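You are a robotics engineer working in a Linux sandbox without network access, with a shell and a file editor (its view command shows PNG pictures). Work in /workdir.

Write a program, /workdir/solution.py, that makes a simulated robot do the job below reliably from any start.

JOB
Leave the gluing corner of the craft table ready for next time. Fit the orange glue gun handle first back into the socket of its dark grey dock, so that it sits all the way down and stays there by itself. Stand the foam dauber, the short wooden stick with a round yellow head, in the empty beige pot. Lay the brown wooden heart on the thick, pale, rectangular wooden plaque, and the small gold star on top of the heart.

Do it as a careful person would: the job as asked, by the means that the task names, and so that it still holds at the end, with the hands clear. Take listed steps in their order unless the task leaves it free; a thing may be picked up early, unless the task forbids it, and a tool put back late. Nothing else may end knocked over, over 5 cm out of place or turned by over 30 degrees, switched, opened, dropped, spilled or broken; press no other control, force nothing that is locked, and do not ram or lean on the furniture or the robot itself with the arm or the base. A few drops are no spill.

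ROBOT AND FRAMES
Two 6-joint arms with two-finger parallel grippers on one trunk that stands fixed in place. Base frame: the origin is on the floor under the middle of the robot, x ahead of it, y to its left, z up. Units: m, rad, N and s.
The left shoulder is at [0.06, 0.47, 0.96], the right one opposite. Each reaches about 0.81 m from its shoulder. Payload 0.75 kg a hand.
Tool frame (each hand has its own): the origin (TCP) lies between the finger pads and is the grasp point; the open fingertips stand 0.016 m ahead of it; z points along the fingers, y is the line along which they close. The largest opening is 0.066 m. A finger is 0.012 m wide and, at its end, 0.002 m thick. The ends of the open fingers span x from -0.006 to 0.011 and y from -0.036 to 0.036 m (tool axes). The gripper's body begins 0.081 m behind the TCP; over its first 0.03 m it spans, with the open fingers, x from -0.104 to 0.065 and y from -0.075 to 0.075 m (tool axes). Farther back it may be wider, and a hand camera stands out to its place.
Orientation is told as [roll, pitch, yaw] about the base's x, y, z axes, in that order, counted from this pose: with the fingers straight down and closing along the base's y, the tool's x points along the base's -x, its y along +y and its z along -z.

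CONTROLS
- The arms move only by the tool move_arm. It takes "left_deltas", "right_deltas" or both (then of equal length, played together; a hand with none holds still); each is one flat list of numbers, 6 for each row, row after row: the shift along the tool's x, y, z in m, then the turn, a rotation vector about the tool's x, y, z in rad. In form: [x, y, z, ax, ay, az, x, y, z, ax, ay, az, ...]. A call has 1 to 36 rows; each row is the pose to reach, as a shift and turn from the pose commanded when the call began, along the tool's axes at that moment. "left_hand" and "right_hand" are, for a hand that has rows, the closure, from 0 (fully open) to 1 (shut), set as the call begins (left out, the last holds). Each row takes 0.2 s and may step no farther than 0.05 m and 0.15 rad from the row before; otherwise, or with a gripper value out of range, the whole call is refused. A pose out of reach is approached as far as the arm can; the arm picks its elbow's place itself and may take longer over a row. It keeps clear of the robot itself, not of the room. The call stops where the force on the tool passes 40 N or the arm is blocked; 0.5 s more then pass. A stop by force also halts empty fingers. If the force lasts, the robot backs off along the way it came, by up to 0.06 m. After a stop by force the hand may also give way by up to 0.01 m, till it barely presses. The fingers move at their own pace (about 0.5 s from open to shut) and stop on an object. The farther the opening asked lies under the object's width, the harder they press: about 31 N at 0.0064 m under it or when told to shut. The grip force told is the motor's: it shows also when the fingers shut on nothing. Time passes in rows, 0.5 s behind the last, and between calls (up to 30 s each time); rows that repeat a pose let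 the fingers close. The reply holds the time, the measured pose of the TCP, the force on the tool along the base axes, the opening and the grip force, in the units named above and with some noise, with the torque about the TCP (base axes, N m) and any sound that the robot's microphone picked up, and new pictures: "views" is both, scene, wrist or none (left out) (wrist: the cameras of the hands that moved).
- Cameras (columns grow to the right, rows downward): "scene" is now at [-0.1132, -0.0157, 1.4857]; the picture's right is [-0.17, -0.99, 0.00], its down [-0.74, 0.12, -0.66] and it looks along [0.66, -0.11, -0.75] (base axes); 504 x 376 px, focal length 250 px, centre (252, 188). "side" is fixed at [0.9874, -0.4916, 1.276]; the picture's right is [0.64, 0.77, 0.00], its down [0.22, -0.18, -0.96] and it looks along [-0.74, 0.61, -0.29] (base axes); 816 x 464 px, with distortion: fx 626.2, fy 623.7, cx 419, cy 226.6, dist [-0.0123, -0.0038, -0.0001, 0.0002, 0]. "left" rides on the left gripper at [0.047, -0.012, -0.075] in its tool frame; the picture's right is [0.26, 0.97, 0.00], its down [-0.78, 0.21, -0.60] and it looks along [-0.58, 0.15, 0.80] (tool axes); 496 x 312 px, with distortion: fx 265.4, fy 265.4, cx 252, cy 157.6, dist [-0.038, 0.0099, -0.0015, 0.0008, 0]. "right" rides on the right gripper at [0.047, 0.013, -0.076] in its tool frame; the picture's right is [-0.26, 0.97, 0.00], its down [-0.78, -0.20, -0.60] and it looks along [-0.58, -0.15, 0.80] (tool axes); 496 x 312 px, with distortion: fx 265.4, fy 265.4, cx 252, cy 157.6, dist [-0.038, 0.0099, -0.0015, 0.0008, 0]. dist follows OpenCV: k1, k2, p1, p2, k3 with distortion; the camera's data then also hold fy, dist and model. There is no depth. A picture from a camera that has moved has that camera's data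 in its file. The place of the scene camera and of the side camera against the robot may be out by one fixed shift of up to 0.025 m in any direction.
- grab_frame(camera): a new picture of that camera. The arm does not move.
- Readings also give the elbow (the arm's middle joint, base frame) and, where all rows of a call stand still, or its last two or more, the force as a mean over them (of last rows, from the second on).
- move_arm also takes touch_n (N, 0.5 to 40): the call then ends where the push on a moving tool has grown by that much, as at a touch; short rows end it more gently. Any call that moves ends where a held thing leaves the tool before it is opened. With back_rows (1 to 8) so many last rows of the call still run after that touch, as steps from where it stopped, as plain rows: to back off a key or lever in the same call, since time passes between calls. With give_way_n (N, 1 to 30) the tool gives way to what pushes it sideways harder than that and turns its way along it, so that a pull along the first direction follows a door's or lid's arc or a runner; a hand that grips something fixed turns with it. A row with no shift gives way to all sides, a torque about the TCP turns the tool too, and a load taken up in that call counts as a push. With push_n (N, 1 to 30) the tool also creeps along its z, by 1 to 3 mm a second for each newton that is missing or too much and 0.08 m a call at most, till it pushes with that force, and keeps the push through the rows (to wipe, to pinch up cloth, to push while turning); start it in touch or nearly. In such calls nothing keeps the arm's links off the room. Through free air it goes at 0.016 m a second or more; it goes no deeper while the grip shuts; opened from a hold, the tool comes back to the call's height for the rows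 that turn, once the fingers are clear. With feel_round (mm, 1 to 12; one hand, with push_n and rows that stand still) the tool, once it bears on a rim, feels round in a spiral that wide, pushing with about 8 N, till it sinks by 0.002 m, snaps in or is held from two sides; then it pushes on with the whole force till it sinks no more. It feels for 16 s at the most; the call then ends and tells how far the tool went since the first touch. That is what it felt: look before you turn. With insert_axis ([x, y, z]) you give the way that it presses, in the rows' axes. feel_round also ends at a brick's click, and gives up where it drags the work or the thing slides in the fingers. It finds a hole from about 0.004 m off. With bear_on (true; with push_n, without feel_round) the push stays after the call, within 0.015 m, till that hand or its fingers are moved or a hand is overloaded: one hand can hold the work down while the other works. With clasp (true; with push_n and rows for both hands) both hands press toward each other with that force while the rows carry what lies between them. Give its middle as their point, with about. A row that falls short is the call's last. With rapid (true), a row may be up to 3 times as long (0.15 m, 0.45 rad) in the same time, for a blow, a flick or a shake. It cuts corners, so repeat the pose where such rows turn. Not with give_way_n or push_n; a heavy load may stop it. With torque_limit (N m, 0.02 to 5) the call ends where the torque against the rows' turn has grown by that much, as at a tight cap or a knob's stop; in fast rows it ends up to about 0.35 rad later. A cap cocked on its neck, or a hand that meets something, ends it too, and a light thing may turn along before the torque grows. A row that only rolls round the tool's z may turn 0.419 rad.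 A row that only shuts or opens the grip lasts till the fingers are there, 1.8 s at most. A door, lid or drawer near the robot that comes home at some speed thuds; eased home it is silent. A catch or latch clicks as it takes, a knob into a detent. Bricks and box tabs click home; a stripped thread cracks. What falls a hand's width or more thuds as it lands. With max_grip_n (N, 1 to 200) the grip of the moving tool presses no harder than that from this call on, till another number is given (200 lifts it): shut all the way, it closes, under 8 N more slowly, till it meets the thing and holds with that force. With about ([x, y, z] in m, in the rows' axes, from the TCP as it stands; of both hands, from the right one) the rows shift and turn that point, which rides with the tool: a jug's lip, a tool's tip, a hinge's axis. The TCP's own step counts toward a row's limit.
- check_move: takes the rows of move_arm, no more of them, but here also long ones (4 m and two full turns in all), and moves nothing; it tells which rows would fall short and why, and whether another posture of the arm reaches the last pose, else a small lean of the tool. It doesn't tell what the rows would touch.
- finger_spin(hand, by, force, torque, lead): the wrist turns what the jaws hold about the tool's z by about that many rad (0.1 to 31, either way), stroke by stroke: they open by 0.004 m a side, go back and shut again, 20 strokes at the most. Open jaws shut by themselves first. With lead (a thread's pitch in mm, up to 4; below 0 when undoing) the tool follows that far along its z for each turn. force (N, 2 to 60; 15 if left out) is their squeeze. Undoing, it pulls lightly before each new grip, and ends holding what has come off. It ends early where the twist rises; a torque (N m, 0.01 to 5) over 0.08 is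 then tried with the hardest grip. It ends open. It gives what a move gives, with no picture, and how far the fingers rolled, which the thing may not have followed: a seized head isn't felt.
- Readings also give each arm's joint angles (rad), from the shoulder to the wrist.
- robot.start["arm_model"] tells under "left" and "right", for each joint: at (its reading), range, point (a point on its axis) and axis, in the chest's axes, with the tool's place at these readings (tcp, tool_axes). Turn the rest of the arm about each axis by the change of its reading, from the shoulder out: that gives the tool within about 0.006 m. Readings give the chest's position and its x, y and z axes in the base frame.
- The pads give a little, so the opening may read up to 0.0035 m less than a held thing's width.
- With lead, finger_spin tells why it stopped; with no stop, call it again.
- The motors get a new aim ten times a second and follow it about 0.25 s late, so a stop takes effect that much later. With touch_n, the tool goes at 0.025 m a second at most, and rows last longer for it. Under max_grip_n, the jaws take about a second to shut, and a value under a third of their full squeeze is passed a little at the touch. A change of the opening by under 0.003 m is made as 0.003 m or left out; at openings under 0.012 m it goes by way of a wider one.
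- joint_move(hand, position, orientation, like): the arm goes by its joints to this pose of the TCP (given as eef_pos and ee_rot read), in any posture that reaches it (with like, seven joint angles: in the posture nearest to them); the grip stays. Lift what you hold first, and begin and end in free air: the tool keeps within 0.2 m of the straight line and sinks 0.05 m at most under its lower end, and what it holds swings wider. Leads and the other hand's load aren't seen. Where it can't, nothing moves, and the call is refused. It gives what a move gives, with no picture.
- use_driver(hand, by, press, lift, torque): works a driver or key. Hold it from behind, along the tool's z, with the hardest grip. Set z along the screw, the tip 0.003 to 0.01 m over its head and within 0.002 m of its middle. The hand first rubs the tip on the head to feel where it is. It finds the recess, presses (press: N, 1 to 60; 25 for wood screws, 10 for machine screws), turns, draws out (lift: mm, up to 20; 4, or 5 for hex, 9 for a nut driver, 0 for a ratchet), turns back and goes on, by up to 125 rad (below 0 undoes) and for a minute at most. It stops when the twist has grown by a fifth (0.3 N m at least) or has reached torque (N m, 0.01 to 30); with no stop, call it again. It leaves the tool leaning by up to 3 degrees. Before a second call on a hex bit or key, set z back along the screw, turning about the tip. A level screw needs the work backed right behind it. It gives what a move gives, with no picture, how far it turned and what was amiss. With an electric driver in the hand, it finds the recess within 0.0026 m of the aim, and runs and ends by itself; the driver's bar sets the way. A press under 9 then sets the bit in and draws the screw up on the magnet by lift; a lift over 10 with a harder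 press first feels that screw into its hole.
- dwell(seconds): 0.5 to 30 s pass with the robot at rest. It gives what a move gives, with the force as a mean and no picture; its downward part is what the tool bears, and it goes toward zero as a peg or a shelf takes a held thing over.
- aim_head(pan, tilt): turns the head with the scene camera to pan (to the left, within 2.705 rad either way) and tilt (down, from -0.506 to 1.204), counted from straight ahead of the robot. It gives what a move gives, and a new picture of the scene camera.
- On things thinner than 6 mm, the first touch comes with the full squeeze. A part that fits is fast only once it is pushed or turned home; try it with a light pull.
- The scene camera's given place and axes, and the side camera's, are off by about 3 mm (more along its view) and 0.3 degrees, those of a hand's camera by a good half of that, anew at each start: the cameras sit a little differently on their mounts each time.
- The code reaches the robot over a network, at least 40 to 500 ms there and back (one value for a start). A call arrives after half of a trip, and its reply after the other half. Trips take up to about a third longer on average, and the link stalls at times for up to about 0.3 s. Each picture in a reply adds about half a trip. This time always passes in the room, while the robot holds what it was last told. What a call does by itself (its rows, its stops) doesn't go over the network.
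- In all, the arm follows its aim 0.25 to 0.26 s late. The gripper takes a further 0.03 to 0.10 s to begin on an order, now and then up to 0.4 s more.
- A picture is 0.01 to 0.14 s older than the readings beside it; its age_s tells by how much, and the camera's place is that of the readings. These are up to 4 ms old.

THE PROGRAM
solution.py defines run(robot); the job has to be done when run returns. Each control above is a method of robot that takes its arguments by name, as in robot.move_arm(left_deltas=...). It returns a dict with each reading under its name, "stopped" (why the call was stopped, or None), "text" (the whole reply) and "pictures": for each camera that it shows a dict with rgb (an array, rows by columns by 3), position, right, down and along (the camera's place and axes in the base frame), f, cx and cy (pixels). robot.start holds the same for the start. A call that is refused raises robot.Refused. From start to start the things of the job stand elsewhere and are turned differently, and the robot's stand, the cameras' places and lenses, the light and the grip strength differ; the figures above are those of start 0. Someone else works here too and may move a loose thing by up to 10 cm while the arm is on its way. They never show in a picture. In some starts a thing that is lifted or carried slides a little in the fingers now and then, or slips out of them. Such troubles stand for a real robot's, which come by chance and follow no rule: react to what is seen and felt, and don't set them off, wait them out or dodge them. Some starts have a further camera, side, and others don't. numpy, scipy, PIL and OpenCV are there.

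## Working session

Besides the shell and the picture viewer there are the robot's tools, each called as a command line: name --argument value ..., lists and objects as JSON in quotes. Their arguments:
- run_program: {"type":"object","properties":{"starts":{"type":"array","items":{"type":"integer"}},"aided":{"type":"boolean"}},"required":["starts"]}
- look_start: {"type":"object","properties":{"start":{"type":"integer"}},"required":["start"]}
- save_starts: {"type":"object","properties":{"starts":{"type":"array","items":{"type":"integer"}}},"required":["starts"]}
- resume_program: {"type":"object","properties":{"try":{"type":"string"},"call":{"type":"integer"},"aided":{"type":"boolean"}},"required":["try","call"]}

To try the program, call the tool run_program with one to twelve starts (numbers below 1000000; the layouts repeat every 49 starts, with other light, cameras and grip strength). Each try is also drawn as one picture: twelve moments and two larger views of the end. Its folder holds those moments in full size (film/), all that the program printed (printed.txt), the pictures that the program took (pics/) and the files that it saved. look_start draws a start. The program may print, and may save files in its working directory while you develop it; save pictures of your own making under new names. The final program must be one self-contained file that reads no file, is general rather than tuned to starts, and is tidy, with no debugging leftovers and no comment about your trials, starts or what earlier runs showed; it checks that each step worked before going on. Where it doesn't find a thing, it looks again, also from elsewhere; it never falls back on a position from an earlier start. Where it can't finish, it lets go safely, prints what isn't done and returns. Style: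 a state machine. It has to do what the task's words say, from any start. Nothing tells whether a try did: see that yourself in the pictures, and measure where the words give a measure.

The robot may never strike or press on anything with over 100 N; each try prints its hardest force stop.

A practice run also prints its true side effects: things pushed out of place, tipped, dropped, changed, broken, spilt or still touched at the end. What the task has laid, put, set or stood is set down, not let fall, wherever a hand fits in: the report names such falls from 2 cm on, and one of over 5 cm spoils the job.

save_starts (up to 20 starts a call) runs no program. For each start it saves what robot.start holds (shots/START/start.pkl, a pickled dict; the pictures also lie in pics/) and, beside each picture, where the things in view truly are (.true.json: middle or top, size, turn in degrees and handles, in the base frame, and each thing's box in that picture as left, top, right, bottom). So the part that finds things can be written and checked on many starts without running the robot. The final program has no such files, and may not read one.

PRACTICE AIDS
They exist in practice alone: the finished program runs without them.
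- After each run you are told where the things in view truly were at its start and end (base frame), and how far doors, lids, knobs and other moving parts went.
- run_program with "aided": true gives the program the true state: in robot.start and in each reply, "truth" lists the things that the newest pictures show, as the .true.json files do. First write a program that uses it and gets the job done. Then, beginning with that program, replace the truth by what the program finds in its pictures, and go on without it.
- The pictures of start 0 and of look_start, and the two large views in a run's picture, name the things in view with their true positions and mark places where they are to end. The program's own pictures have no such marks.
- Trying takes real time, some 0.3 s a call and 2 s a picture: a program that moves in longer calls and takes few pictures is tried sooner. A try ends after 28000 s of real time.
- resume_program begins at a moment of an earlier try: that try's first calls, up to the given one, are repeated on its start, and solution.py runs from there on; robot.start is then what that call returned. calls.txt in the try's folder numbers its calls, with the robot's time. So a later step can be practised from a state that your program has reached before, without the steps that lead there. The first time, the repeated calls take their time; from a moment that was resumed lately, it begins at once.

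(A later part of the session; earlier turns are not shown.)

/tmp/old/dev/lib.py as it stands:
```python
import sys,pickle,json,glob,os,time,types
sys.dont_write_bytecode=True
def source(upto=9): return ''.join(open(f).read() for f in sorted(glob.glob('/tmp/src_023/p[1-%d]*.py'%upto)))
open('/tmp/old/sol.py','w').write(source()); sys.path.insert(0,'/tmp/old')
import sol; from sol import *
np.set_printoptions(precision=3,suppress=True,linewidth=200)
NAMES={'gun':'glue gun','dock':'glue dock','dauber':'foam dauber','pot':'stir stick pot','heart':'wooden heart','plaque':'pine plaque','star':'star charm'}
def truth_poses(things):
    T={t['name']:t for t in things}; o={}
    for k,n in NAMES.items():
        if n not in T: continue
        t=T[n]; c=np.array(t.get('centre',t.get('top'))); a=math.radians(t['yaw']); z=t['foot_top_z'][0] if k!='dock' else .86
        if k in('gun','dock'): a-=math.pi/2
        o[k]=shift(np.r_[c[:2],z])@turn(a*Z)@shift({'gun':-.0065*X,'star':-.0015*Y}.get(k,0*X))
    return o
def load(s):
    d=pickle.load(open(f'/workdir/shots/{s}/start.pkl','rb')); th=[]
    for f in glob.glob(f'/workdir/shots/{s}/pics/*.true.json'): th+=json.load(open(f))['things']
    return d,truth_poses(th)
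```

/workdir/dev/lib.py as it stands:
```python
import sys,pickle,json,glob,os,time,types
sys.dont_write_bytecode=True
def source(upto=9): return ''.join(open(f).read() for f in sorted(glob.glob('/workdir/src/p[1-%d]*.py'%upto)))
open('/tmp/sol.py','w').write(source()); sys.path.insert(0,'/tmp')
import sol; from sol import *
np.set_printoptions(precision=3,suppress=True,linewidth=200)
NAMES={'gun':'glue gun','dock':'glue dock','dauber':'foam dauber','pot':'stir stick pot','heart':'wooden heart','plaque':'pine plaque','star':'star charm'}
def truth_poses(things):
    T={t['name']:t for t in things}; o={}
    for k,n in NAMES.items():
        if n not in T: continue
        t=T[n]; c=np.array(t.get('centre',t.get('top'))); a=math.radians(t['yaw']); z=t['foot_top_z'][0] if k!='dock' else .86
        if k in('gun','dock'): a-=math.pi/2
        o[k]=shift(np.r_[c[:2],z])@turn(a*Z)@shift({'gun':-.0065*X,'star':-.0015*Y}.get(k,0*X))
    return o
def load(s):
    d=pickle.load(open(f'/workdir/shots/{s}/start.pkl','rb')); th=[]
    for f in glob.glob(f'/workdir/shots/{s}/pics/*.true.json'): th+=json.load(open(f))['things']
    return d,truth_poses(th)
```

run_program --starts '[122,123,124,125,126,127,128,129,130,131,132,133]' --aided false

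```text
start 122: the program ran to its end; ended at 457 s after 181 calls; force stops 0; side effects: none; picture: runs/031_start122/film.png
truly, at the start (base frame, m): glue gun middle [0.57, -0.053, 0.928], turned -180.0 degrees; glue dock top [0.62, 0.1, 0.876], turned -90.0 degrees; foam dauber middle [0.359, 0.116, 0.91], turned -5.0 degrees; stir stick pot middle [0.4, 0.18, 0.9], turned 180.0 degrees; wooden heart middle [0.326, 0.002, 0.865], turned 93.0 degrees; pine plaque middle [0.373, -0.137, 0.867], turned -122.0 degrees; star charm middle [0.507, -0.06, 0.862], turned -62.0 degrees; gold foil seal middle [0.36, 0.27, 0.874], turned -180.0 degrees; gold foil seal middle [0.42, 0.27, 0.874], turned -180.0 degrees; foil seal rack middle [0.42, 0.27, 0.867], turned -180.0 degrees; gold foil seal middle [0.48, 0.27, 0.874], turned -180.0 degrees; glue gun dock power switch middle [0.56, 0.141, 0.879], slid to 0.0 (shut 0.0, open 0.012); glue gun trigger middle [0.57, -0.027, 0.938], turned to -0.0 degrees (shut 0.0, open 15.0); glue gun dock middle [0.58, 0.1, 0.881], turned -90.0 degrees; seal embosser lever middle [0.39, 0.515, 0.993], turned to -0.0 degrees (shut 0.0, open 55.0); seal embosser middle [0.39, 0.47, 0.888], turned 0.0 degrees
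truly, at the end (base frame, m): glue gun middle [0.616, 0.099, 0.944], turned -91.0 degrees; glue dock top [0.62, 0.1, 0.876], turned -90.0 degrees; foam dauber middle [0.402, 0.181, 0.914], turned 11.0 degrees; stir stick pot middle [0.4, 0.18, 0.9], turned -180.0 degrees; wooden heart middle [0.373, -0.136, 0.879], turned 78.0 degrees; pine plaque middle [0.373, -0.137, 0.867], turned -122.0 degrees; star charm middle [0.371, -0.138, 0.886], turned -54.0 degrees; seal embosser lever middle [0.39, 0.515, 0.993], turned to -0.0 degrees (shut 0.0, open 55.0); seal embosser middle [0.39, 0.47, 0.888], turned 0.0 degrees; gold foil seal middle [0.36, 0.27, 0.874], turned -180.0 degrees; gold foil seal middle [0.42, 0.27, 0.874], turned -180.0 degrees; foil seal rack middle [0.42, 0.27, 0.867], turned -180.0 degrees; gold foil seal middle [0.48, 0.27, 0.874], turned -180.0 degrees
truly, parts that move: glue gun dock power switch slides from 0 (shut) to 12 (open) mm: 0 at the start, 0 to 0 on the way, 0 at the end; glue gun trigger turns from 0 (shut) to 15 (open) degrees: -0 at the start, -0 to -0 on the way, -0 at the end; seal embosser lever turns from 0 (shut) to 55 (open) degrees: -0 at the start, -0 to -0 on the way, -0 at the end; roller embosser crank turns from 0 (shut) to 360 (open) degrees: 0 at the start, 0 to 0 on the way, 0 at the end
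The gluing corner is ready.
calls 181 real 738s

start 123: the program ran to its end; ended at 362 s after 169 calls; force stops 0; side effects: none; picture: runs/031_start123/film.png
truly, at the start (base frame, m): glue gun middle [0.57, -0.003, 0.928], turned -180.0 degrees; glue dock top [0.62, 0.15, 0.876], turned -90.0 degrees; foam dauber middle [0.412, 0.15, 0.91], turned 132.0 degrees; stir stick pot middle [0.348, 0.235, 0.9], turned 115.0 degrees; wooden heart middle [0.38, 0.055, 0.865], turned -180.0 degrees; pine plaque middle [0.348, -0.048, 0.867], turned 165.0 degrees; star charm middle [0.475, -0.071, 0.862], turned 39.0 degrees; gold foil seal middle [0.36, 0.32, 0.874], turned -180.0 degrees; gold foil seal middle [0.42, 0.32, 0.874], turned -180.0 degrees; foil seal rack middle [0.42, 0.32, 0.867], turned -180.0 degrees; gold foil seal middle [0.48, 0.32, 0.874], turned -180.0 degrees; glue gun trigger middle [0.57, 0.023, 0.938], turned to -0.0 degrees (shut 0.0, open 15.0); glue gun dock power switch middle [0.56, 0.191, 0.879], slid to 0.0 (shut 0.0, open 0.012); seal embosser lever middle [0.39, 0.565, 0.993], turned to -0.0 degrees (shut 0.0, open 55.0); glue gun dock middle [0.58, 0.15, 0.881], turned -90.0 degrees; seal embosser middle [0.39, 0.52, 0.888], turned 0.0 degrees
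truly, at the end (base frame, m): glue gun middle [0.613, 0.149, 0.944], turned -90.0 degrees; glue dock top [0.62, 0.15, 0.876], turned -90.0 degrees; foam dauber middle [0.35, 0.236, 0.914], turned 133.0 degrees; stir stick pot middle [0.348, 0.235, 0.9], turned 115.0 degrees; wooden heart middle [0.347, -0.049, 0.879], turned 165.0 degrees; pine plaque middle [0.348, -0.048, 0.867], turned 165.0 degrees; star charm middle [0.346, -0.05, 0.886], turned 55.0 degrees; seal embosser lever middle [0.39, 0.565, 0.993], turned to -0.0 degrees (shut 0.0, open 55.0); seal embosser middle [0.39, 0.52, 0.888], turned 0.0 degrees; gold foil seal middle [0.36, 0.32, 0.874], turned -180.0 degrees; gold foil seal middle [0.42, 0.32, 0.874], turned -180.0 degrees; foil seal rack middle [0.42, 0.32, 0.867], turned -180.0 degrees; gold foil seal middle [0.48, 0.32, 0.874], turned -180.0 degrees
truly, parts that move: glue gun trigger turns from 0 (shut) to 15 (open) degrees: -0 at the start, -0 to -0 on the way, -0 at the end; glue gun dock power switch slides from 0 (shut) to 12 (open) mm: 0 at the start, 0 to 0 on the way, 0 at the end; seal embosser lever turns from 0 (shut) to 55 (open) degrees: -0 at the start, -0 to -0 on the way, -0 at the end; roller embosser crank turns from 0 (shut) to 360 (open) degrees: 0 at the start, 0 to 0 on the way, 0 at the end
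The gluing corner is ready.
calls 169 real 608s

start 124: the program ran to its end; ended at 422 s after 180 calls; force stops 0; side effects: none; picture: runs/031_start124/film.png
truly, at the start (base frame, m): glue gun middle [0.62, -0.103, 0.928], turned -180.0 degrees; glue dock top [0.67, 0.05, 0.876], turned -90.0 degrees; foam dauber middle [0.487, 0.027, 0.91], turned -99.0 degrees; stir stick pot middle [0.435, 0.121, 0.9], turned -180.0 degrees; wooden heart middle [0.452, -0.054, 0.865], turned -77.0 degrees; pine plaque middle [0.498, -0.21, 0.867], turned -7.0 degrees; star charm middle [0.62, -0.235, 0.862], turned -161.0 degrees; gold foil seal middle [0.41, 0.22, 0.874], turned -180.0 degrees; gold foil seal middle [0.47, 0.22, 0.874], turned -180.0 degrees; foil seal rack middle [0.47, 0.22, 0.867], turned -180.0 degrees; gold foil seal middle [0.53, 0.22, 0.874], turned -180.0 degrees; glue gun trigger middle [0.62, -0.077, 0.938], turned to -0.0 degrees (shut 0.0, open 15.0); glue gun dock power switch middle [0.61, 0.091, 0.879], slid to 0.0 (shut 0.0, open 0.012); seal embosser lever middle [0.44, 0.465, 0.993], turned to -0.0 degrees (shut 0.0, open 55.0); glue gun dock middle [0.63, 0.05, 0.881], turned -90.0 degrees; seal embosser middle [0.44, 0.42, 0.888], turned 0.0 degrees
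truly, at the end (base frame, m): glue gun middle [0.662, 0.048, 0.944], turned -91.0 degrees; glue dock top [0.67, 0.05, 0.876], turned -90.0 degrees; foam dauber middle [0.437, 0.122, 0.914], turned -69.0 degrees; stir stick pot middle [0.435, 0.121, 0.9], turned -180.0 degrees; wooden heart middle [0.496, -0.21, 0.879], turned -97.0 degrees; pine plaque middle [0.498, -0.21, 0.867], turned -7.0 degrees; star charm middle [0.496, -0.211, 0.886], turned -152.0 degrees; seal embosser lever middle [0.44, 0.465, 0.993], turned to -0.0 degrees (shut 0.0, open 55.0); seal embosser middle [0.44, 0.42, 0.888], turned 0.0 degrees; gold foil seal middle [0.41, 0.22, 0.874], turned -180.0 degrees; gold foil seal middle [0.47, 0.22, 0.874], turned -180.0 degrees
truly, parts that move: glue gun trigger turns from 0 (shut) to 15 (open) degrees: -0 at the start, -0 to -0 on the way, -0 at the end; glue gun dock power switch slides from 0 (shut) to 12 (open) mm: 0 at the start, 0 to 0 on the way, 0 at the end; seal embosser lever turns from 0 (shut) to 55 (open) degrees: -0 at the start, -0 to -0 on the way, -0 at the end; roller embosser crank turns from 0 (shut) to 360 (open) degrees: 0 at the start, 0 to 0 on the way, 0 at the end
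The gluing corner is ready.
calls 180 real 676s

start 125: the program ran to its end; ended at 316 s after 145 calls; force stops 0; side effects: none; picture: runs/031_start125/film.png
truly, at the start (base frame, m): glue gun middle [0.57, -0.003, 0.928], turned -180.0 degrees; glue dock top [0.62, 0.15, 0.876], turned -90.0 degrees; foam dauber middle [0.369, 0.15, 0.91], turned -13.0 degrees; stir stick pot middle [0.372, 0.23, 0.9], turned -110.0 degrees; wooden heart middle [0.365, 0.058, 0.865], turned -77.0 degrees; pine plaque middle [0.474, -0.029, 0.867], turned 97.0 degrees; star charm middle [0.438, -0.121, 0.862], turned 158.0 degrees; gold foil seal middle [0.36, 0.32, 0.874], turned -180.0 degrees; gold foil seal middle [0.42, 0.32, 0.874], turned -180.0 degrees; foil seal rack middle [0.42, 0.32, 0.867], turned -180.0 degrees; glue gun trigger middle [0.57, 0.023, 0.938], turned to -0.0 degrees (shut 0.0, open 15.0); gold foil seal middle [0.48, 0.32, 0.874], turned -180.0 degrees; glue gun dock power switch middle [0.56, 0.191, 0.879], slid to 0.0 (shut 0.0, open 0.012); glue gun dock middle [0.58, 0.15, 0.881], turned -90.0 degrees
truly, at the end (base frame, m): glue gun middle [0.614, 0.15, 0.944], turned -91.0 degrees; glue dock top [0.62, 0.15, 0.876], turned -90.0 degrees; foam dauber middle [0.371, 0.23, 0.914], turned -15.0 degrees; stir stick pot middle [0.372, 0.23, 0.9], turned -110.0 degrees; wooden heart middle [0.475, -0.029, 0.879], turned -83.0 degrees; pine plaque middle [0.474, -0.029, 0.867], turned 97.0 degrees; star charm middle [0.478, -0.029, 0.886], turned 141.0 degrees; seal embosser lever middle [0.39, 0.565, 0.993], turned to -0.0 degrees (shut 0.0, open 55.0); seal embosser middle [0.39, 0.52, 0.888], turned 0.0 degrees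; gold foil seal middle [0.36, 0.32, 0.874], turned -180.0 degrees; gold foil seal middle [0.42, 0.32, 0.874], turned -180.0 degrees; foil seal rack middle [0.42, 0.32, 0.867], turned -180.0 degrees; gold foil seal middle [0.48, 0.32, 0.874], turned -180.0 degrees
truly, parts that move: glue gun trigger turns from 0 (shut) to 15 (open) degrees: -0 at the start, -0 to -0 on the way, -0 at the end; glue gun dock power switch slides from 0 (shut) to 12 (open) mm: 0 at the start, 0 to 0 on the way, 0 at the end; seal embosser lever turns from 0 (shut) to 55 (open) degrees: -0 at the start, -0 to -0 on the way, -0 at the end
The gluing corner is ready.
calls 145 real 521s

start 126: the program ran to its end; ended at 531 s after 215 calls; force stops 0; side effects: none; picture: runs/031_start126/film.png
truly, at the start (base frame, m): glue gun middle [0.57, -0.103, 0.928], turned -180.0 degrees; glue dock top [0.62, 0.05, 0.876], turned -90.0 degrees; foam dauber middle [0.4, 0.06, 0.91], turned 3.0 degrees; stir stick pot middle [0.433, 0.13, 0.9], turned -98.0 degrees; wooden heart middle [0.366, -0.046, 0.865], turned 66.0 degrees; pine plaque middle [0.384, -0.2, 0.867], turned 119.0 degrees; star charm middle [0.495, -0.186, 0.862], turned -14.0 degrees; gold foil seal middle [0.36, 0.22, 0.874], turned -180.0 degrees; gold foil seal middle [0.42, 0.22, 0.874], turned -180.0 degrees; foil seal rack middle [0.42, 0.22, 0.867], turned -180.0 degrees; glue gun trigger middle [0.57, -0.077, 0.938], turned to -0.0 degrees (shut 0.0, open 15.0); gold foil seal middle [0.48, 0.22, 0.874], turned -180.0 degrees; glue gun dock power switch middle [0.56, 0.091, 0.879], slid to 0.0 (shut 0.0, open 0.012); glue gun dock middle [0.58, 0.05, 0.881], turned -90.0 degrees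; seal embosser lever middle [0.39, 0.465, 0.993], turned to -0.0 degrees (shut 0.0, open 55.0); greeting card middle [0.637, 0.185, 0.874], turned -180.0 degrees
truly, at the end (base frame, m): glue gun middle [0.615, 0.051, 0.944], turned -90.0 degrees; glue dock top [0.62, 0.05, 0.876], turned -90.0 degrees; foam dauber middle [0.433, 0.128, 0.914], turned 21.0 degrees; stir stick pot middle [0.433, 0.13, 0.9], turned -98.0 degrees; wooden heart middle [0.383, -0.2, 0.879], turned 49.0 degrees; pine plaque middle [0.384, -0.201, 0.867], turned 119.0 degrees; star charm middle [0.385, -0.198, 0.886], turned -3.0 degrees; seal embosser lever middle [0.39, 0.465, 0.993], turned to -0.0 degrees (shut 0.0, open 55.0); seal embosser middle [0.39, 0.42, 0.888], turned 0.0 degrees; gold foil seal middle [0.36, 0.22, 0.874], turned -180.0 degrees; gold foil seal middle [0.42, 0.22, 0.874], turned -180.0 degrees; foil seal rack middle [0.42, 0.22, 0.867], turned -180.0 degrees
truly, parts that move: glue gun trigger turns from 0 (shut) to 15 (open) degrees: -0 at the start, -0 to -0 on the way, -0 at the end; glue gun dock power switch slides from 0 (shut) to 12 (open) mm: 0 at the start, 0 to 0 on the way, 0 at the end; seal embosser lever turns from 0 (shut) to 55 (open) degrees: -0 at the start, -0 to -0 on the way, -0 at the end; roller embosser crank turns from 0 (shut) to 360 (open) degrees: 0 at the start, 0 to 0 on the way, 0 at the end
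CARRY: the right arm was stopped: stopped in row 5 (right hand): the held thing left the tool; the commanded pose is now the measured one
The gluing corner is ready.
calls 215 real 889s

start 127: the program ran to its end; ended at 381 s after 178 calls; force stops 0; side effects: none; picture: runs/031_start127/film.png
truly, at the start (base frame, m): glue gun middle [0.57, -0.003, 0.928], turned -180.0 degrees; glue dock top [0.62, 0.15, 0.876], turned -90.0 degrees; foam dauber middle [0.394, 0.132, 0.91], turned -134.0 degrees; stir stick pot middle [0.416, 0.23, 0.9], turned -83.0 degrees; wooden heart middle [0.494, -0.001, 0.865], turned 3.0 degrees; pine plaque middle [0.349, -0.068, 0.867], turned 84.0 degrees; star charm middle [0.469, -0.112, 0.862], turned 62.0 degrees; gold foil seal middle [0.36, 0.32, 0.874], turned -180.0 degrees; gold foil seal middle [0.42, 0.32, 0.874], turned -180.0 degrees; foil seal rack middle [0.42, 0.32, 0.867], turned -180.0 degrees; glue gun trigger middle [0.57, 0.023, 0.938], turned to -0.0 degrees (shut 0.0, open 15.0); gold foil seal middle [0.48, 0.32, 0.874], turned -180.0 degrees; glue gun dock power switch middle [0.56, 0.191, 0.879], slid to 0.0 (shut 0.0, open 0.012); glue gun dock middle [0.58, 0.15, 0.881], turned -90.0 degrees
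truly, at the end (base frame, m): glue gun middle [0.615, 0.149, 0.944], turned -91.0 degrees; glue dock top [0.62, 0.15, 0.876], turned -90.0 degrees; foam dauber middle [0.417, 0.231, 0.914], turned -132.0 degrees; stir stick pot middle [0.416, 0.23, 0.9], turned -83.0 degrees; wooden heart middle [0.344, -0.065, 0.879], turned 23.0 degrees; pine plaque middle [0.349, -0.068, 0.867], turned 84.0 degrees; star charm middle [0.346, -0.059, 0.886], turned 93.0 degrees; seal embosser lever middle [0.39, 0.565, 0.993], turned to -0.0 degrees (shut 0.0, open 55.0); seal embosser middle [0.39, 0.52, 0.888], turned 0.0 degrees; gold foil seal middle [0.36, 0.32, 0.874], turned -180.0 degrees; gold foil seal middle [0.42, 0.32, 0.874], turned -180.0 degrees; foil seal rack middle [0.42, 0.32, 0.867], turned -180.0 degrees; gold foil seal middle [0.48, 0.32, 0.874], turned -180.0 degrees
truly, parts that move: glue gun trigger turns from 0 (shut) to 15 (open) degrees: -0 at the start, -0 to -0 on the way, -0 at the end; glue gun dock power switch slides from 0 (shut) to 12 (open) mm: 0 at the start, 0 to 0 on the way, 0 at the end; seal embosser lever turns from 0 (shut) to 55 (open) degrees: -0 at the start, -0 to -0 on the way, -0 at the end; roller embosser crank turns from 0 (shut) to 360 (open) degrees: 0 at the start, 0 to 0 on the way, 0 at the end
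The gluing corner is ready.
calls 178 real 631s

start 128: the program ran to its end; ended at 465 s after 207 calls; force stops 0; side effects: none; picture: runs/031_start128/film.png
truly, at the start (base frame, m): glue gun middle [0.57, -0.104, 0.928], turned 180.0 degrees; glue dock top [0.62, 0.05, 0.876], turned -90.0 degrees; foam dauber middle [0.407, 0.028, 0.91], turned -52.0 degrees; stir stick pot middle [0.392, 0.119, 0.9], turned 72.0 degrees; wooden heart middle [0.327, -0.034, 0.865], turned -84.0 degrees; pine plaque middle [0.382, -0.156, 0.867], turned 164.0 degrees; star charm middle [0.516, -0.103, 0.862], turned -79.0 degrees; gold foil seal middle [0.36, 0.22, 0.874], turned 180.0 degrees; gold foil seal middle [0.42, 0.22, 0.874], turned 180.0 degrees; foil seal rack middle [0.42, 0.22, 0.867], turned 180.0 degrees; gold foil seal middle [0.48, 0.22, 0.874], turned 180.0 degrees; glue gun dock power switch middle [0.56, 0.091, 0.879], slid to 0.0 (shut 0.0, open 0.012); glue gun trigger middle [0.57, -0.078, 0.938], turned to -0.0 degrees (shut 0.0, open 15.0); glue gun dock middle [0.58, 0.05, 0.881], turned -90.0 degrees; seal embosser lever middle [0.39, 0.465, 0.993], turned to -0.0 degrees (shut 0.0, open 55.0); seal embosser middle [0.39, 0.42, 0.888], turned 0.0 degrees
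truly, at the end (base frame, m): glue gun middle [0.614, 0.05, 0.944], turned -89.0 degrees; glue dock top [0.62, 0.05, 0.876], turned -90.0 degrees; foam dauber middle [0.392, 0.12, 0.914], turned -43.0 degrees; stir stick pot middle [0.392, 0.119, 0.9], turned 72.0 degrees; wooden heart middle [0.381, -0.157, 0.879], turned -93.0 degrees; pine plaque middle [0.38, -0.151, 0.867], turned 167.0 degrees; star charm middle [0.382, -0.163, 0.886], turned -152.0 degrees; seal embosser lever middle [0.39, 0.465, 0.993], turned to -0.0 degrees (shut 0.0, open 55.0); seal embosser middle [0.39, 0.42, 0.888], turned 0.0 degrees; gold foil seal middle [0.36, 0.22, 0.874], turned 180.0 degrees; gold foil seal middle [0.42, 0.22, 0.874], turned 180.0 degrees; foil seal rack middle [0.42, 0.22, 0.867], turned 180.0 degrees; gold foil seal middle [0.48, 0.22, 0.874], turned 180.0 degrees
truly, parts that move: glue gun dock power switch slides from 0 (shut) to 12 (open) mm: 0 at the start, 0 to 0 on the way, 0 at the end; glue gun trigger turns from 0 (shut) to 15 (open) degrees: -0 at the start, -0 to -0 on the way, -0 at the end; seal embosser lever turns from 0 (shut) to 55 (open) degrees: -0 at the start, -0 to -0 on the way, -0 at the end; roller embosser crank turns from 0 (shut) to 360 (open) degrees: 0 at the start, 0 to 0 on the way, 0 at the end
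CARRY: the right arm was stopped: stopped in row 8 (right hand): the held thing left the tool; the commanded pose is now the measured one
The gluing corner is ready.
calls 207 real 738s

start 129: the program ran to its end; ended at 414 s after 186 calls; force stops 0; side effects: none; picture: runs/031_start129/film.png
truly, at the start (base frame, m): glue gun middle [0.57, -0.054, 0.928], turned 180.0 degrees; glue dock top [0.62, 0.1, 0.876], turned -90.0 degrees; foam dauber middle [0.393, 0.079, 0.91], turned 111.0 degrees; stir stick pot middle [0.372, 0.176, 0.9], turned 132.0 degrees; wooden heart middle [0.407, 0.001, 0.865], turned 166.0 degrees; pine plaque middle [0.4, -0.131, 0.867], turned -37.0 degrees; star charm middle [0.503, -0.134, 0.862], turned 40.0 degrees; gold foil seal middle [0.36, 0.27, 0.874], turned 180.0 degrees; gold foil seal middle [0.42, 0.27, 0.874], turned 180.0 degrees; foil seal rack middle [0.42, 0.27, 0.867], turned 180.0 degrees; gold foil seal middle [0.48, 0.27, 0.874], turned 180.0 degrees; glue gun trigger middle [0.57, -0.028, 0.938], turned to -0.0 degrees (shut 0.0, open 15.0); glue gun dock power switch middle [0.56, 0.141, 0.879], slid to 0.0 (shut 0.0, open 0.012); glue gun dock middle [0.58, 0.1, 0.881], turned -90.0 degrees; seal embosser lever middle [0.39, 0.515, 0.993], turned to -0.0 degrees (shut 0.0, open 55.0)
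truly, at the end (base frame, m): glue gun middle [0.615, 0.101, 0.944], turned -90.0 degrees; glue dock top [0.62, 0.1, 0.876], turned -90.0 degrees; foam dauber middle [0.374, 0.177, 0.914], turned 104.0 degrees; stir stick pot middle [0.372, 0.176, 0.9], turned 132.0 degrees; wooden heart middle [0.402, -0.124, 0.879], turned 83.0 degrees; pine plaque middle [0.398, -0.13, 0.867], turned -38.0 degrees; star charm middle [0.402, -0.125, 0.886], turned 53.0 degrees; seal embosser lever middle [0.39, 0.515, 0.993], turned to -0.0 degrees (shut 0.0, open 55.0); seal embosser middle [0.39, 0.47, 0.888], turned 0.0 degrees; gold foil seal middle [0.36, 0.27, 0.874], turned 180.0 degrees; gold foil seal middle [0.42, 0.27, 0.874], turned 180.0 degrees; foil seal rack middle [0.42, 0.27, 0.867], turned 180.0 degrees; gold foil seal middle [0.48, 0.27, 0.874], turned 180.0 degrees
truly, parts that move: glue gun trigger turns from 0 (shut) to 15 (open) degrees: -0 at the start, -0 to -0 on the way, -0 at the end; glue gun dock power switch slides from 0 (shut) to 12 (open) mm: 0 at the start, 0 to 0 on the way, 0 at the end; seal embosser lever turns from 0 (shut) to 55 (open) degrees: -0 at the start, -0 to -0 on the way, -0 at the end; roller embosser crank turns from 0 (shut) to 360 (open) degrees: 0 at the start, 0 to 0 on the way, 0 at the end
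CARRY: the right arm was stopped: stopped in row 8 (right hand): the held thing left the tool; the commanded pose is now the measured one
The gluing corner is ready.
calls 186 real 678s

start 130: the program ran to its end; ended at 472 s after 209 calls; force stops 0; side effects: none; picture: runs/031_start130/film.png
truly, at the start (base frame, m): glue gun middle [0.57, -0.054, 0.928], turned 180.0 degrees; glue dock top [0.62, 0.1, 0.876], turned -90.0 degrees; foam dauber middle [0.324, 0.15, 0.91], turned -87.0 degrees; stir stick pot middle [0.418, 0.137, 0.9], turned 22.0 degrees; wooden heart middle [0.413, -0.02, 0.865], turned -166.0 degrees; pine plaque middle [0.377, -0.158, 0.867], turned -165.0 degrees; star charm middle [0.498, -0.063, 0.862], turned 166.0 degrees; gold foil seal middle [0.36, 0.27, 0.874], turned 180.0 degrees; gold foil seal middle [0.42, 0.27, 0.874], turned 180.0 degrees; foil seal rack middle [0.42, 0.27, 0.867], turned 180.0 degrees; gold foil seal middle [0.48, 0.27, 0.874], turned 180.0 degrees; glue gun trigger middle [0.57, -0.028, 0.938], turned to -0.0 degrees (shut 0.0, open 15.0); glue gun dock power switch middle [0.56, 0.141, 0.879], slid to 0.0 (shut 0.0, open 0.012); glue gun dock middle [0.58, 0.1, 0.881], turned -90.0 degrees; seal embosser lever middle [0.39, 0.515, 0.993], turned to -0.0 degrees (shut 0.0, open 55.0)
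truly, at the end (base frame, m): glue gun middle [0.616, 0.1, 0.944], turned -91.0 degrees; glue dock top [0.62, 0.1, 0.876], turned -90.0 degrees; foam dauber middle [0.418, 0.136, 0.914], turned -75.0 degrees; stir stick pot middle [0.418, 0.137, 0.9], turned 22.0 degrees; wooden heart middle [0.377, -0.159, 0.879], turned -124.0 degrees; pine plaque middle [0.377, -0.159, 0.867], turned -165.0 degrees; star charm middle [0.38, -0.162, 0.886], turned -131.0 degrees; seal embosser lever middle [0.39, 0.515, 0.993], turned to -0.0 degrees (shut 0.0, open 55.0); seal embosser middle [0.39, 0.47, 0.888], turned 0.0 degrees; gold foil seal middle [0.36, 0.27, 0.874], turned 180.0 degrees; gold foil seal middle [0.42, 0.27, 0.874], turned 180.0 degrees; foil seal rack middle [0.42, 0.27, 0.867], turned 180.0 degrees; gold foil seal middle [0.48, 0.27, 0.874], turned 180.0 degrees
truly, parts that move: glue gun trigger turns from 0 (shut) to 15 (open) degrees: -0 at the start, -0 to -0 on the way, -0 at the end; glue gun dock power switch slides from 0 (shut) to 12 (open) mm: 0 at the start, 0 to 0 on the way, 0 at the end; seal embosser lever turns from 0 (shut) to 55 (open) degrees: -0 at the start, -0 to -0 on the way, -0 at the end; roller embosser crank turns from 0 (shut) to 360 (open) degrees: 0 at the start, 0 to 0 on the way, 0 at the end
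CARRY: the right arm was stopped: stopped in row 13 (right hand): the held thing left the tool; the commanded pose is now the measured one
The gluing corner is ready.
calls 209 real 761s

start 131: the program ran to its end; ended at 366 s after 156 calls; force stops 0; side effects: none; picture: runs/031_start131/film.png
truly, at the start (base frame, m): glue gun middle [0.57, -0.003, 0.928], turned -180.0 degrees; glue dock top [0.62, 0.15, 0.876], turned -90.0 degrees; foam dauber middle [0.331, 0.121, 0.91], turned 93.0 degrees; stir stick pot middle [0.364, 0.216, 0.9], turned 35.0 degrees; wooden heart middle [0.38, 0.055, 0.865], turned -180.0 degrees; pine plaque middle [0.351, -0.049, 0.867], turned 171.0 degrees; star charm middle [0.482, 0.004, 0.862], turned -99.0 degrees; gold foil seal middle [0.36, 0.32, 0.874], turned -180.0 degrees; gold foil seal middle [0.42, 0.32, 0.874], turned -180.0 degrees; foil seal rack middle [0.42, 0.32, 0.867], turned -180.0 degrees; gold foil seal middle [0.48, 0.32, 0.874], turned -180.0 degrees; glue gun trigger middle [0.57, 0.023, 0.938], turned to -0.0 degrees (shut 0.0, open 15.0); glue gun dock power switch middle [0.56, 0.191, 0.879], slid to 0.0 (shut 0.0, open 0.012); glue gun dock middle [0.58, 0.15, 0.881], turned -90.0 degrees; seal embosser lever middle [0.39, 0.565, 0.993], turned to -0.0 degrees (shut 0.0, open 55.0); seal embosser middle [0.39, 0.52, 0.888], turned 0.0 degrees
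truly, at the end (base frame, m): glue gun middle [0.614, 0.15, 0.944], turned -90.0 degrees; glue dock top [0.62, 0.15, 0.876], turned -90.0 degrees; foam dauber middle [0.363, 0.216, 0.914], turned 92.0 degrees; stir stick pot middle [0.364, 0.216, 0.9], turned 36.0 degrees; wooden heart middle [0.349, -0.048, 0.879], turned 171.0 degrees; pine plaque middle [0.35, -0.048, 0.867], turned 171.0 degrees; star charm middle [0.348, -0.052, 0.886], turned -113.0 degrees; seal embosser lever middle [0.39, 0.565, 0.993], turned to -0.0 degrees (shut 0.0, open 55.0); seal embosser middle [0.39, 0.52, 0.888], turned 0.0 degrees; gold foil seal middle [0.36, 0.32, 0.874], turned -180.0 degrees; gold foil seal middle [0.42, 0.32, 0.874], turned -180.0 degrees; foil seal rack middle [0.42, 0.32, 0.867], turned -180.0 degrees; gold foil seal middle [0.48, 0.32, 0.874], turned -180.0 degrees
truly, parts that move: glue gun trigger turns from 0 (shut) to 15 (open) degrees: -0 at the start, -0 to -0 on the way, -0 at the end; glue gun dock power switch slides from 0 (shut) to 12 (open) mm: 0 at the start, 0 to 0 on the way, 0 at the end; seal embosser lever turns from 0 (shut) to 55 (open) degrees: -0 at the start, -0 to -0 on the way, -0 at the end
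GRIP: the left arm was stopped: stopped in row 11 (left hand): the held thing left the tool; the commanded pose is now the measured one
The gluing corner is ready.
calls 156 real 623s

start 132: the program ran to its end; ended at 451 s after 200 calls; force stops 0; side effects: none; picture: runs/031_start132/film.png
truly, at the start (base frame, m): glue gun middle [0.57, -0.053, 0.928], turned -180.0 degrees; glue dock top [0.62, 0.1, 0.876], turned -90.0 degrees; foam dauber middle [0.401, 0.101, 0.91], turned -159.0 degrees; stir stick pot middle [0.347, 0.189, 0.9], turned -42.0 degrees; wooden heart middle [0.362, -0.013, 0.865], turned 161.0 degrees; pine plaque middle [0.398, -0.148, 0.867], turned -127.0 degrees; star charm middle [0.517, -0.093, 0.862], turned 140.0 degrees; gold foil seal middle [0.36, 0.27, 0.874], turned -180.0 degrees; gold foil seal middle [0.42, 0.27, 0.874], turned -180.0 degrees; foil seal rack middle [0.42, 0.27, 0.867], turned -180.0 degrees; gold foil seal middle [0.48, 0.27, 0.874], turned -180.0 degrees; glue gun trigger middle [0.57, -0.027, 0.938], turned to -0.0 degrees (shut 0.0, open 15.0); glue gun dock power switch middle [0.56, 0.141, 0.879], slid to 0.0 (shut 0.0, open 0.012); glue gun dock middle [0.58, 0.1, 0.881], turned -90.0 degrees; seal embosser lever middle [0.39, 0.515, 0.993], turned to -0.0 degrees (shut 0.0, open 55.0)
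truly, at the end (base frame, m): glue gun middle [0.616, 0.1, 0.944], turned -90.0 degrees; glue dock top [0.62, 0.1, 0.876], turned -90.0 degrees; foam dauber middle [0.347, 0.189, 0.914], turned -156.0 degrees; stir stick pot middle [0.347, 0.189, 0.9], turned -42.0 degrees; wooden heart middle [0.403, -0.153, 0.879], turned 143.0 degrees; pine plaque middle [0.399, -0.149, 0.867], turned -127.0 degrees; star charm middle [0.401, -0.152, 0.886], turned 56.0 degrees; seal embosser lever middle [0.39, 0.515, 0.993], turned to -0.0 degrees (shut 0.0, open 55.0); seal embosser middle [0.39, 0.47, 0.888], turned 0.0 degrees; gold foil seal middle [0.36, 0.27, 0.874], turned -180.0 degrees; gold foil seal middle [0.42, 0.27, 0.874], turned -180.0 degrees; foil seal rack middle [0.42, 0.27, 0.867], turned -180.0 degrees; gold foil seal middle [0.48, 0.27, 0.874], turned -180.0 degrees
truly, parts that move: glue gun trigger turns from 0 (shut) to 15 (open) degrees: -0 at the start, -0 to -0 on the way, -0 at the end; glue gun dock power switch slides from 0 (shut) to 12 (open) mm: 0 at the start, 0 to 0 on the way, 0 at the end; seal embosser lever turns from 0 (shut) to 55 (open) degrees: -0 at the start, -0 to -0 on the way, -0 at the end; roller embosser crank turns from 0 (shut) to 360 (open) degrees: 0 at the start, 0 to 0 on the way, 0 at the end
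CARRY: the right arm was stopped: stopped in row 10 (right hand): the held thing left the tool; the commanded pose is now the measured one
The gluing corner is ready.
calls 200 real 731s

start 133: the program ran to its end; ended at 414 s after 173 calls; force stops 0; side effects: none; picture: runs/031_start133/film.png
truly, at the start (base frame, m): glue gun middle [0.62, -0.104, 0.928], turned 180.0 degrees; glue dock top [0.67, 0.05, 0.876], turned -90.0 degrees; foam dauber middle [0.481, -0.052, 0.91], turned 42.0 degrees; stir stick pot middle [0.385, 0.125, 0.9], turned 10.0 degrees; wooden heart middle [0.387, -0.053, 0.865], turned 112.0 degrees; pine plaque middle [0.408, -0.187, 0.867], turned -101.0 degrees; star charm middle [0.52, -0.14, 0.862], turned -125.0 degrees; gold foil seal middle [0.41, 0.22, 0.874], turned 180.0 degrees; gold foil seal middle [0.47, 0.22, 0.874], turned 180.0 degrees; foil seal rack middle [0.47, 0.22, 0.867], turned 180.0 degrees; gold foil seal middle [0.53, 0.22, 0.874], turned 180.0 degrees; glue gun trigger middle [0.62, -0.078, 0.938], turned to -0.0 degrees (shut 0.0, open 15.0); glue gun dock power switch middle [0.61, 0.091, 0.879], slid to 0.0 (shut 0.0, open 0.012); glue gun dock middle [0.63, 0.05, 0.881], turned -90.0 degrees; seal embosser lever middle [0.44, 0.465, 0.993], turned to -0.0 degrees (shut 0.0, open 55.0)
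truly, at the end (base frame, m): glue gun middle [0.664, 0.049, 0.944], turned -90.0 degrees; glue dock top [0.67, 0.05, 0.876], turned -90.0 degrees; foam dauber middle [0.385, 0.124, 0.914], turned 66.0 degrees; stir stick pot middle [0.385, 0.125, 0.9], turned 10.0 degrees; wooden heart middle [0.411, -0.192, 0.879], turned 98.0 degrees; pine plaque middle [0.408, -0.187, 0.867], turned -101.0 degrees; star charm middle [0.407, -0.193, 0.886], turned -126.0 degrees; seal embosser lever middle [0.44, 0.465, 0.993], turned to -0.0 degrees (shut 0.0, open 55.0); seal embosser middle [0.44, 0.42, 0.888], turned 0.0 degrees; gold foil seal middle [0.41, 0.22, 0.874], turned 180.0 degrees; gold foil seal middle [0.47, 0.22, 0.874], turned 180.0 degrees
truly, parts that move: glue gun trigger turns from 0 (shut) to 15 (open) degrees: -0 at the start, -0 to -0 on the way, -0 at the end; glue gun dock power switch slides from 0 (shut) to 12 (open) mm: 0 at the start, 0 to 0 on the way, 0 at the end; seal embosser lever turns from 0 (shut) to 55 (open) degrees: -0 at the start, -0 to -0 on the way, -0 at the end; roller embosser crank turns from 0 (shut) to 360 (open) degrees: 0 at the start, 0 to 0 on the way, 0 at the end
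The gluing corner is ready.
calls 173 real 665s
```

```bash
cd /workdir; cp -r src /tmp/src_031; for s in 126 128 129 130 131 132; do echo "== $s"; n=$(grep -n "left the tool" runs/031_start$s/log.txt | head -1 | cut -d: -f1); head -$((n+1)) runs/031_start$s/log.txt | tac | awk '{print} /^GRIP/{exit}' | tac | grep -v " SEE " | sed 's/  */ /g' | cut -c1-110; done
```

```text
== 126
GRIP (122s) gun
 25 fingers right -> 37.0 force 33.0
 26 t75 r to [ 564.7 -90.9 1009.7] err [-1.8 -0.3 -5.8] 1.0deg F [ -1 0 -12] w 37.0
CARRY (129s) gun
 STOPPED stopped in row 5 (right hand): the held thing left the tool; the commanded pose is now the measured o
 27 t77 r to [ 539.6 -88.5 1026.2] err [118.5 5.1 10.7] 47.3deg F [-14 -9 -5] w 0.0
== 128
GRIP (553s) star
 158 fingers right -> 27.6 force 32.9
 159 t357 r to [ 518.8 -108.5 912.7] err [-0.4 1.8 -0.2] 0.4deg F [ -2 -2 -10] w 27.6
CARRY (563s) star
 160 HOLD 0.92 -> 0.92 d0.0,0.0 0.0s
 STOPPED stopped in row 8 (right hand): the held thing left the tool; the commanded pose is now the measured o
 161 t361 r to [ 398.2 -152.7 933.6] err [17.2 8.8 10.4] 1.8deg F [0 0 0] w 0.0
== 129
GRIP (414s) heart
 112 fingers right -> 63.4 force 19.5
 113 t259 r to [421.4 2.4 915.3] err [-0.5 0.7 -1.1] 0.4deg F [ 1 0 -9] w 63.4
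CARRY (421s) heart
 114 HOLD 0.95 -> 0.95 d0.0,0.0 0.0s
 STOPPED stopped in row 8 (right hand): the held thing left the tool; the commanded pose is now the measured o
 115 t263 r to [ 415.3 -128.2 927.5] err [ 2. 10.6 10.9] 2.7deg F [-1 -1 0] w 14.6
== 130
GRIP (489s) heart
 131 fingers right -> 63.7 force 19.1
 132 t311 r to [414.9 65.4 917. ] err [ 2.2 -0.6 0.9] 0.7deg F [ 0 -1 -10] w 63.7
CARRY (496s) heart
 133 HOLD 0.81 -> 0.81 d0.0,0.0 0.0s
 STOPPED stopped in row 13 (right hand): the held thing left the tool; the commanded pose is now the measured 
 134 t316 r to [ 389.1 -149.2 925.9] err [2.3 2.8 9.9] 1.6deg F [1 2 2] w 16.6
== 131
GRIP (93s) gun
 19 fingers left -> 37.4 force 33.2
 STOPPED stopped in row 11 (left hand): the held thing left the tool; the commanded pose is now the measured o
 20 t57 l to [ 571.1 39.6 1016.6] err [-0.1 -0.6 -0.1] 0.2deg F [1 0 1] w 0.0
== 132
GRIP (574s) star
 157 fingers right -> 27.4 force 32.9
 158 t363 r to [526.6 -40.4 912.2] err [-0.4 -1. -1.3] 0.4deg F [-3 -2 -9] w 27.4
CARRY (583s) star
 159 HOLD 0.98 -> 0.98 d0.0,0.0 0.0s
 STOPPED stopped in row 10 (right hand): the held thing left the tool; the commanded pose is now the measured 
 160 t367 r to [ 399.4 -146. 934.9] err [ 4.8 4. 10.9] 1.5deg F [0 1 2] w 0.0
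```

```bash
cd /workdir; cat dev/build.sh; ls src; wc -l src/*; diff -r src /tmp/src_031 && echo same
```

```text
#!/bin/bash
cd /workdir; cat src/p[1-9]*.py > solution.py
if [ "$1" != final ]; then cat dev/wrap.py >> solution.py; [ -n "$1" ] && cat "$1" >> solution.py; fi
python -c "import ast;ast.parse(open('solution.py').read())" && wc -l solution.py
p1_geometry.py
p2_shapes.py
p3_pictures.py
p4_world.py
p5_planning.py
p6_motion.py
p7_job.py
   215 src/p1_geometry.py
   339 src/p2_shapes.py
   220 src/p3_pictures.py
   507 src/p4_world.py
   463 src/p5_planning.py
   149 src/p6_motion.py
   498 src/p7_job.py
  2391 total
same
```

```bash
cd /workdir; dev/build.sh final; python dev/fake.py 2 3 2>&1 | tail -5; awk 'length>120' solution.py | wc -l; grep -nE "open\(|pickle|imwrite|\.save\(|truth|import |print\(" solution.py
```

```text
2391 solution.py
Traceback (most recent call last):
  File "/workdir/dev/fake.py", line 47, in <module>
    R=Robot(n); J=Job(R); S._JOB[:]=[J]; S._N[0]=0; t=time.time(); S._log('=====',n); J.run(); print(n,'calls',S._N[0],'pics',sum(e[0]=='pic' for e in S._EV),'robot %.0fs cpu %.0fs'%(R.st['time'],time.time()-t)); S._EV.clear()
                          ^^^^^^
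AttributeError: module 'solution' has no attribute '_JOB'
0
7:import copy
8:import enum
9:import itertools
10:import math
11:from collections import Counter, namedtuple
13:import cv2
14:import numpy as np
15:from numpy.linalg import inv, norm
16:from scipy.spatial import ConvexHull, cKDTree
17:from scipy.spatial.transform import Rotation
1925:            print(f'{action.__name__}: {setback}')
2387:        print('Not done: ' + '; '.join(undone) + '.' if undone else 'The gluing corner is ready.')
```

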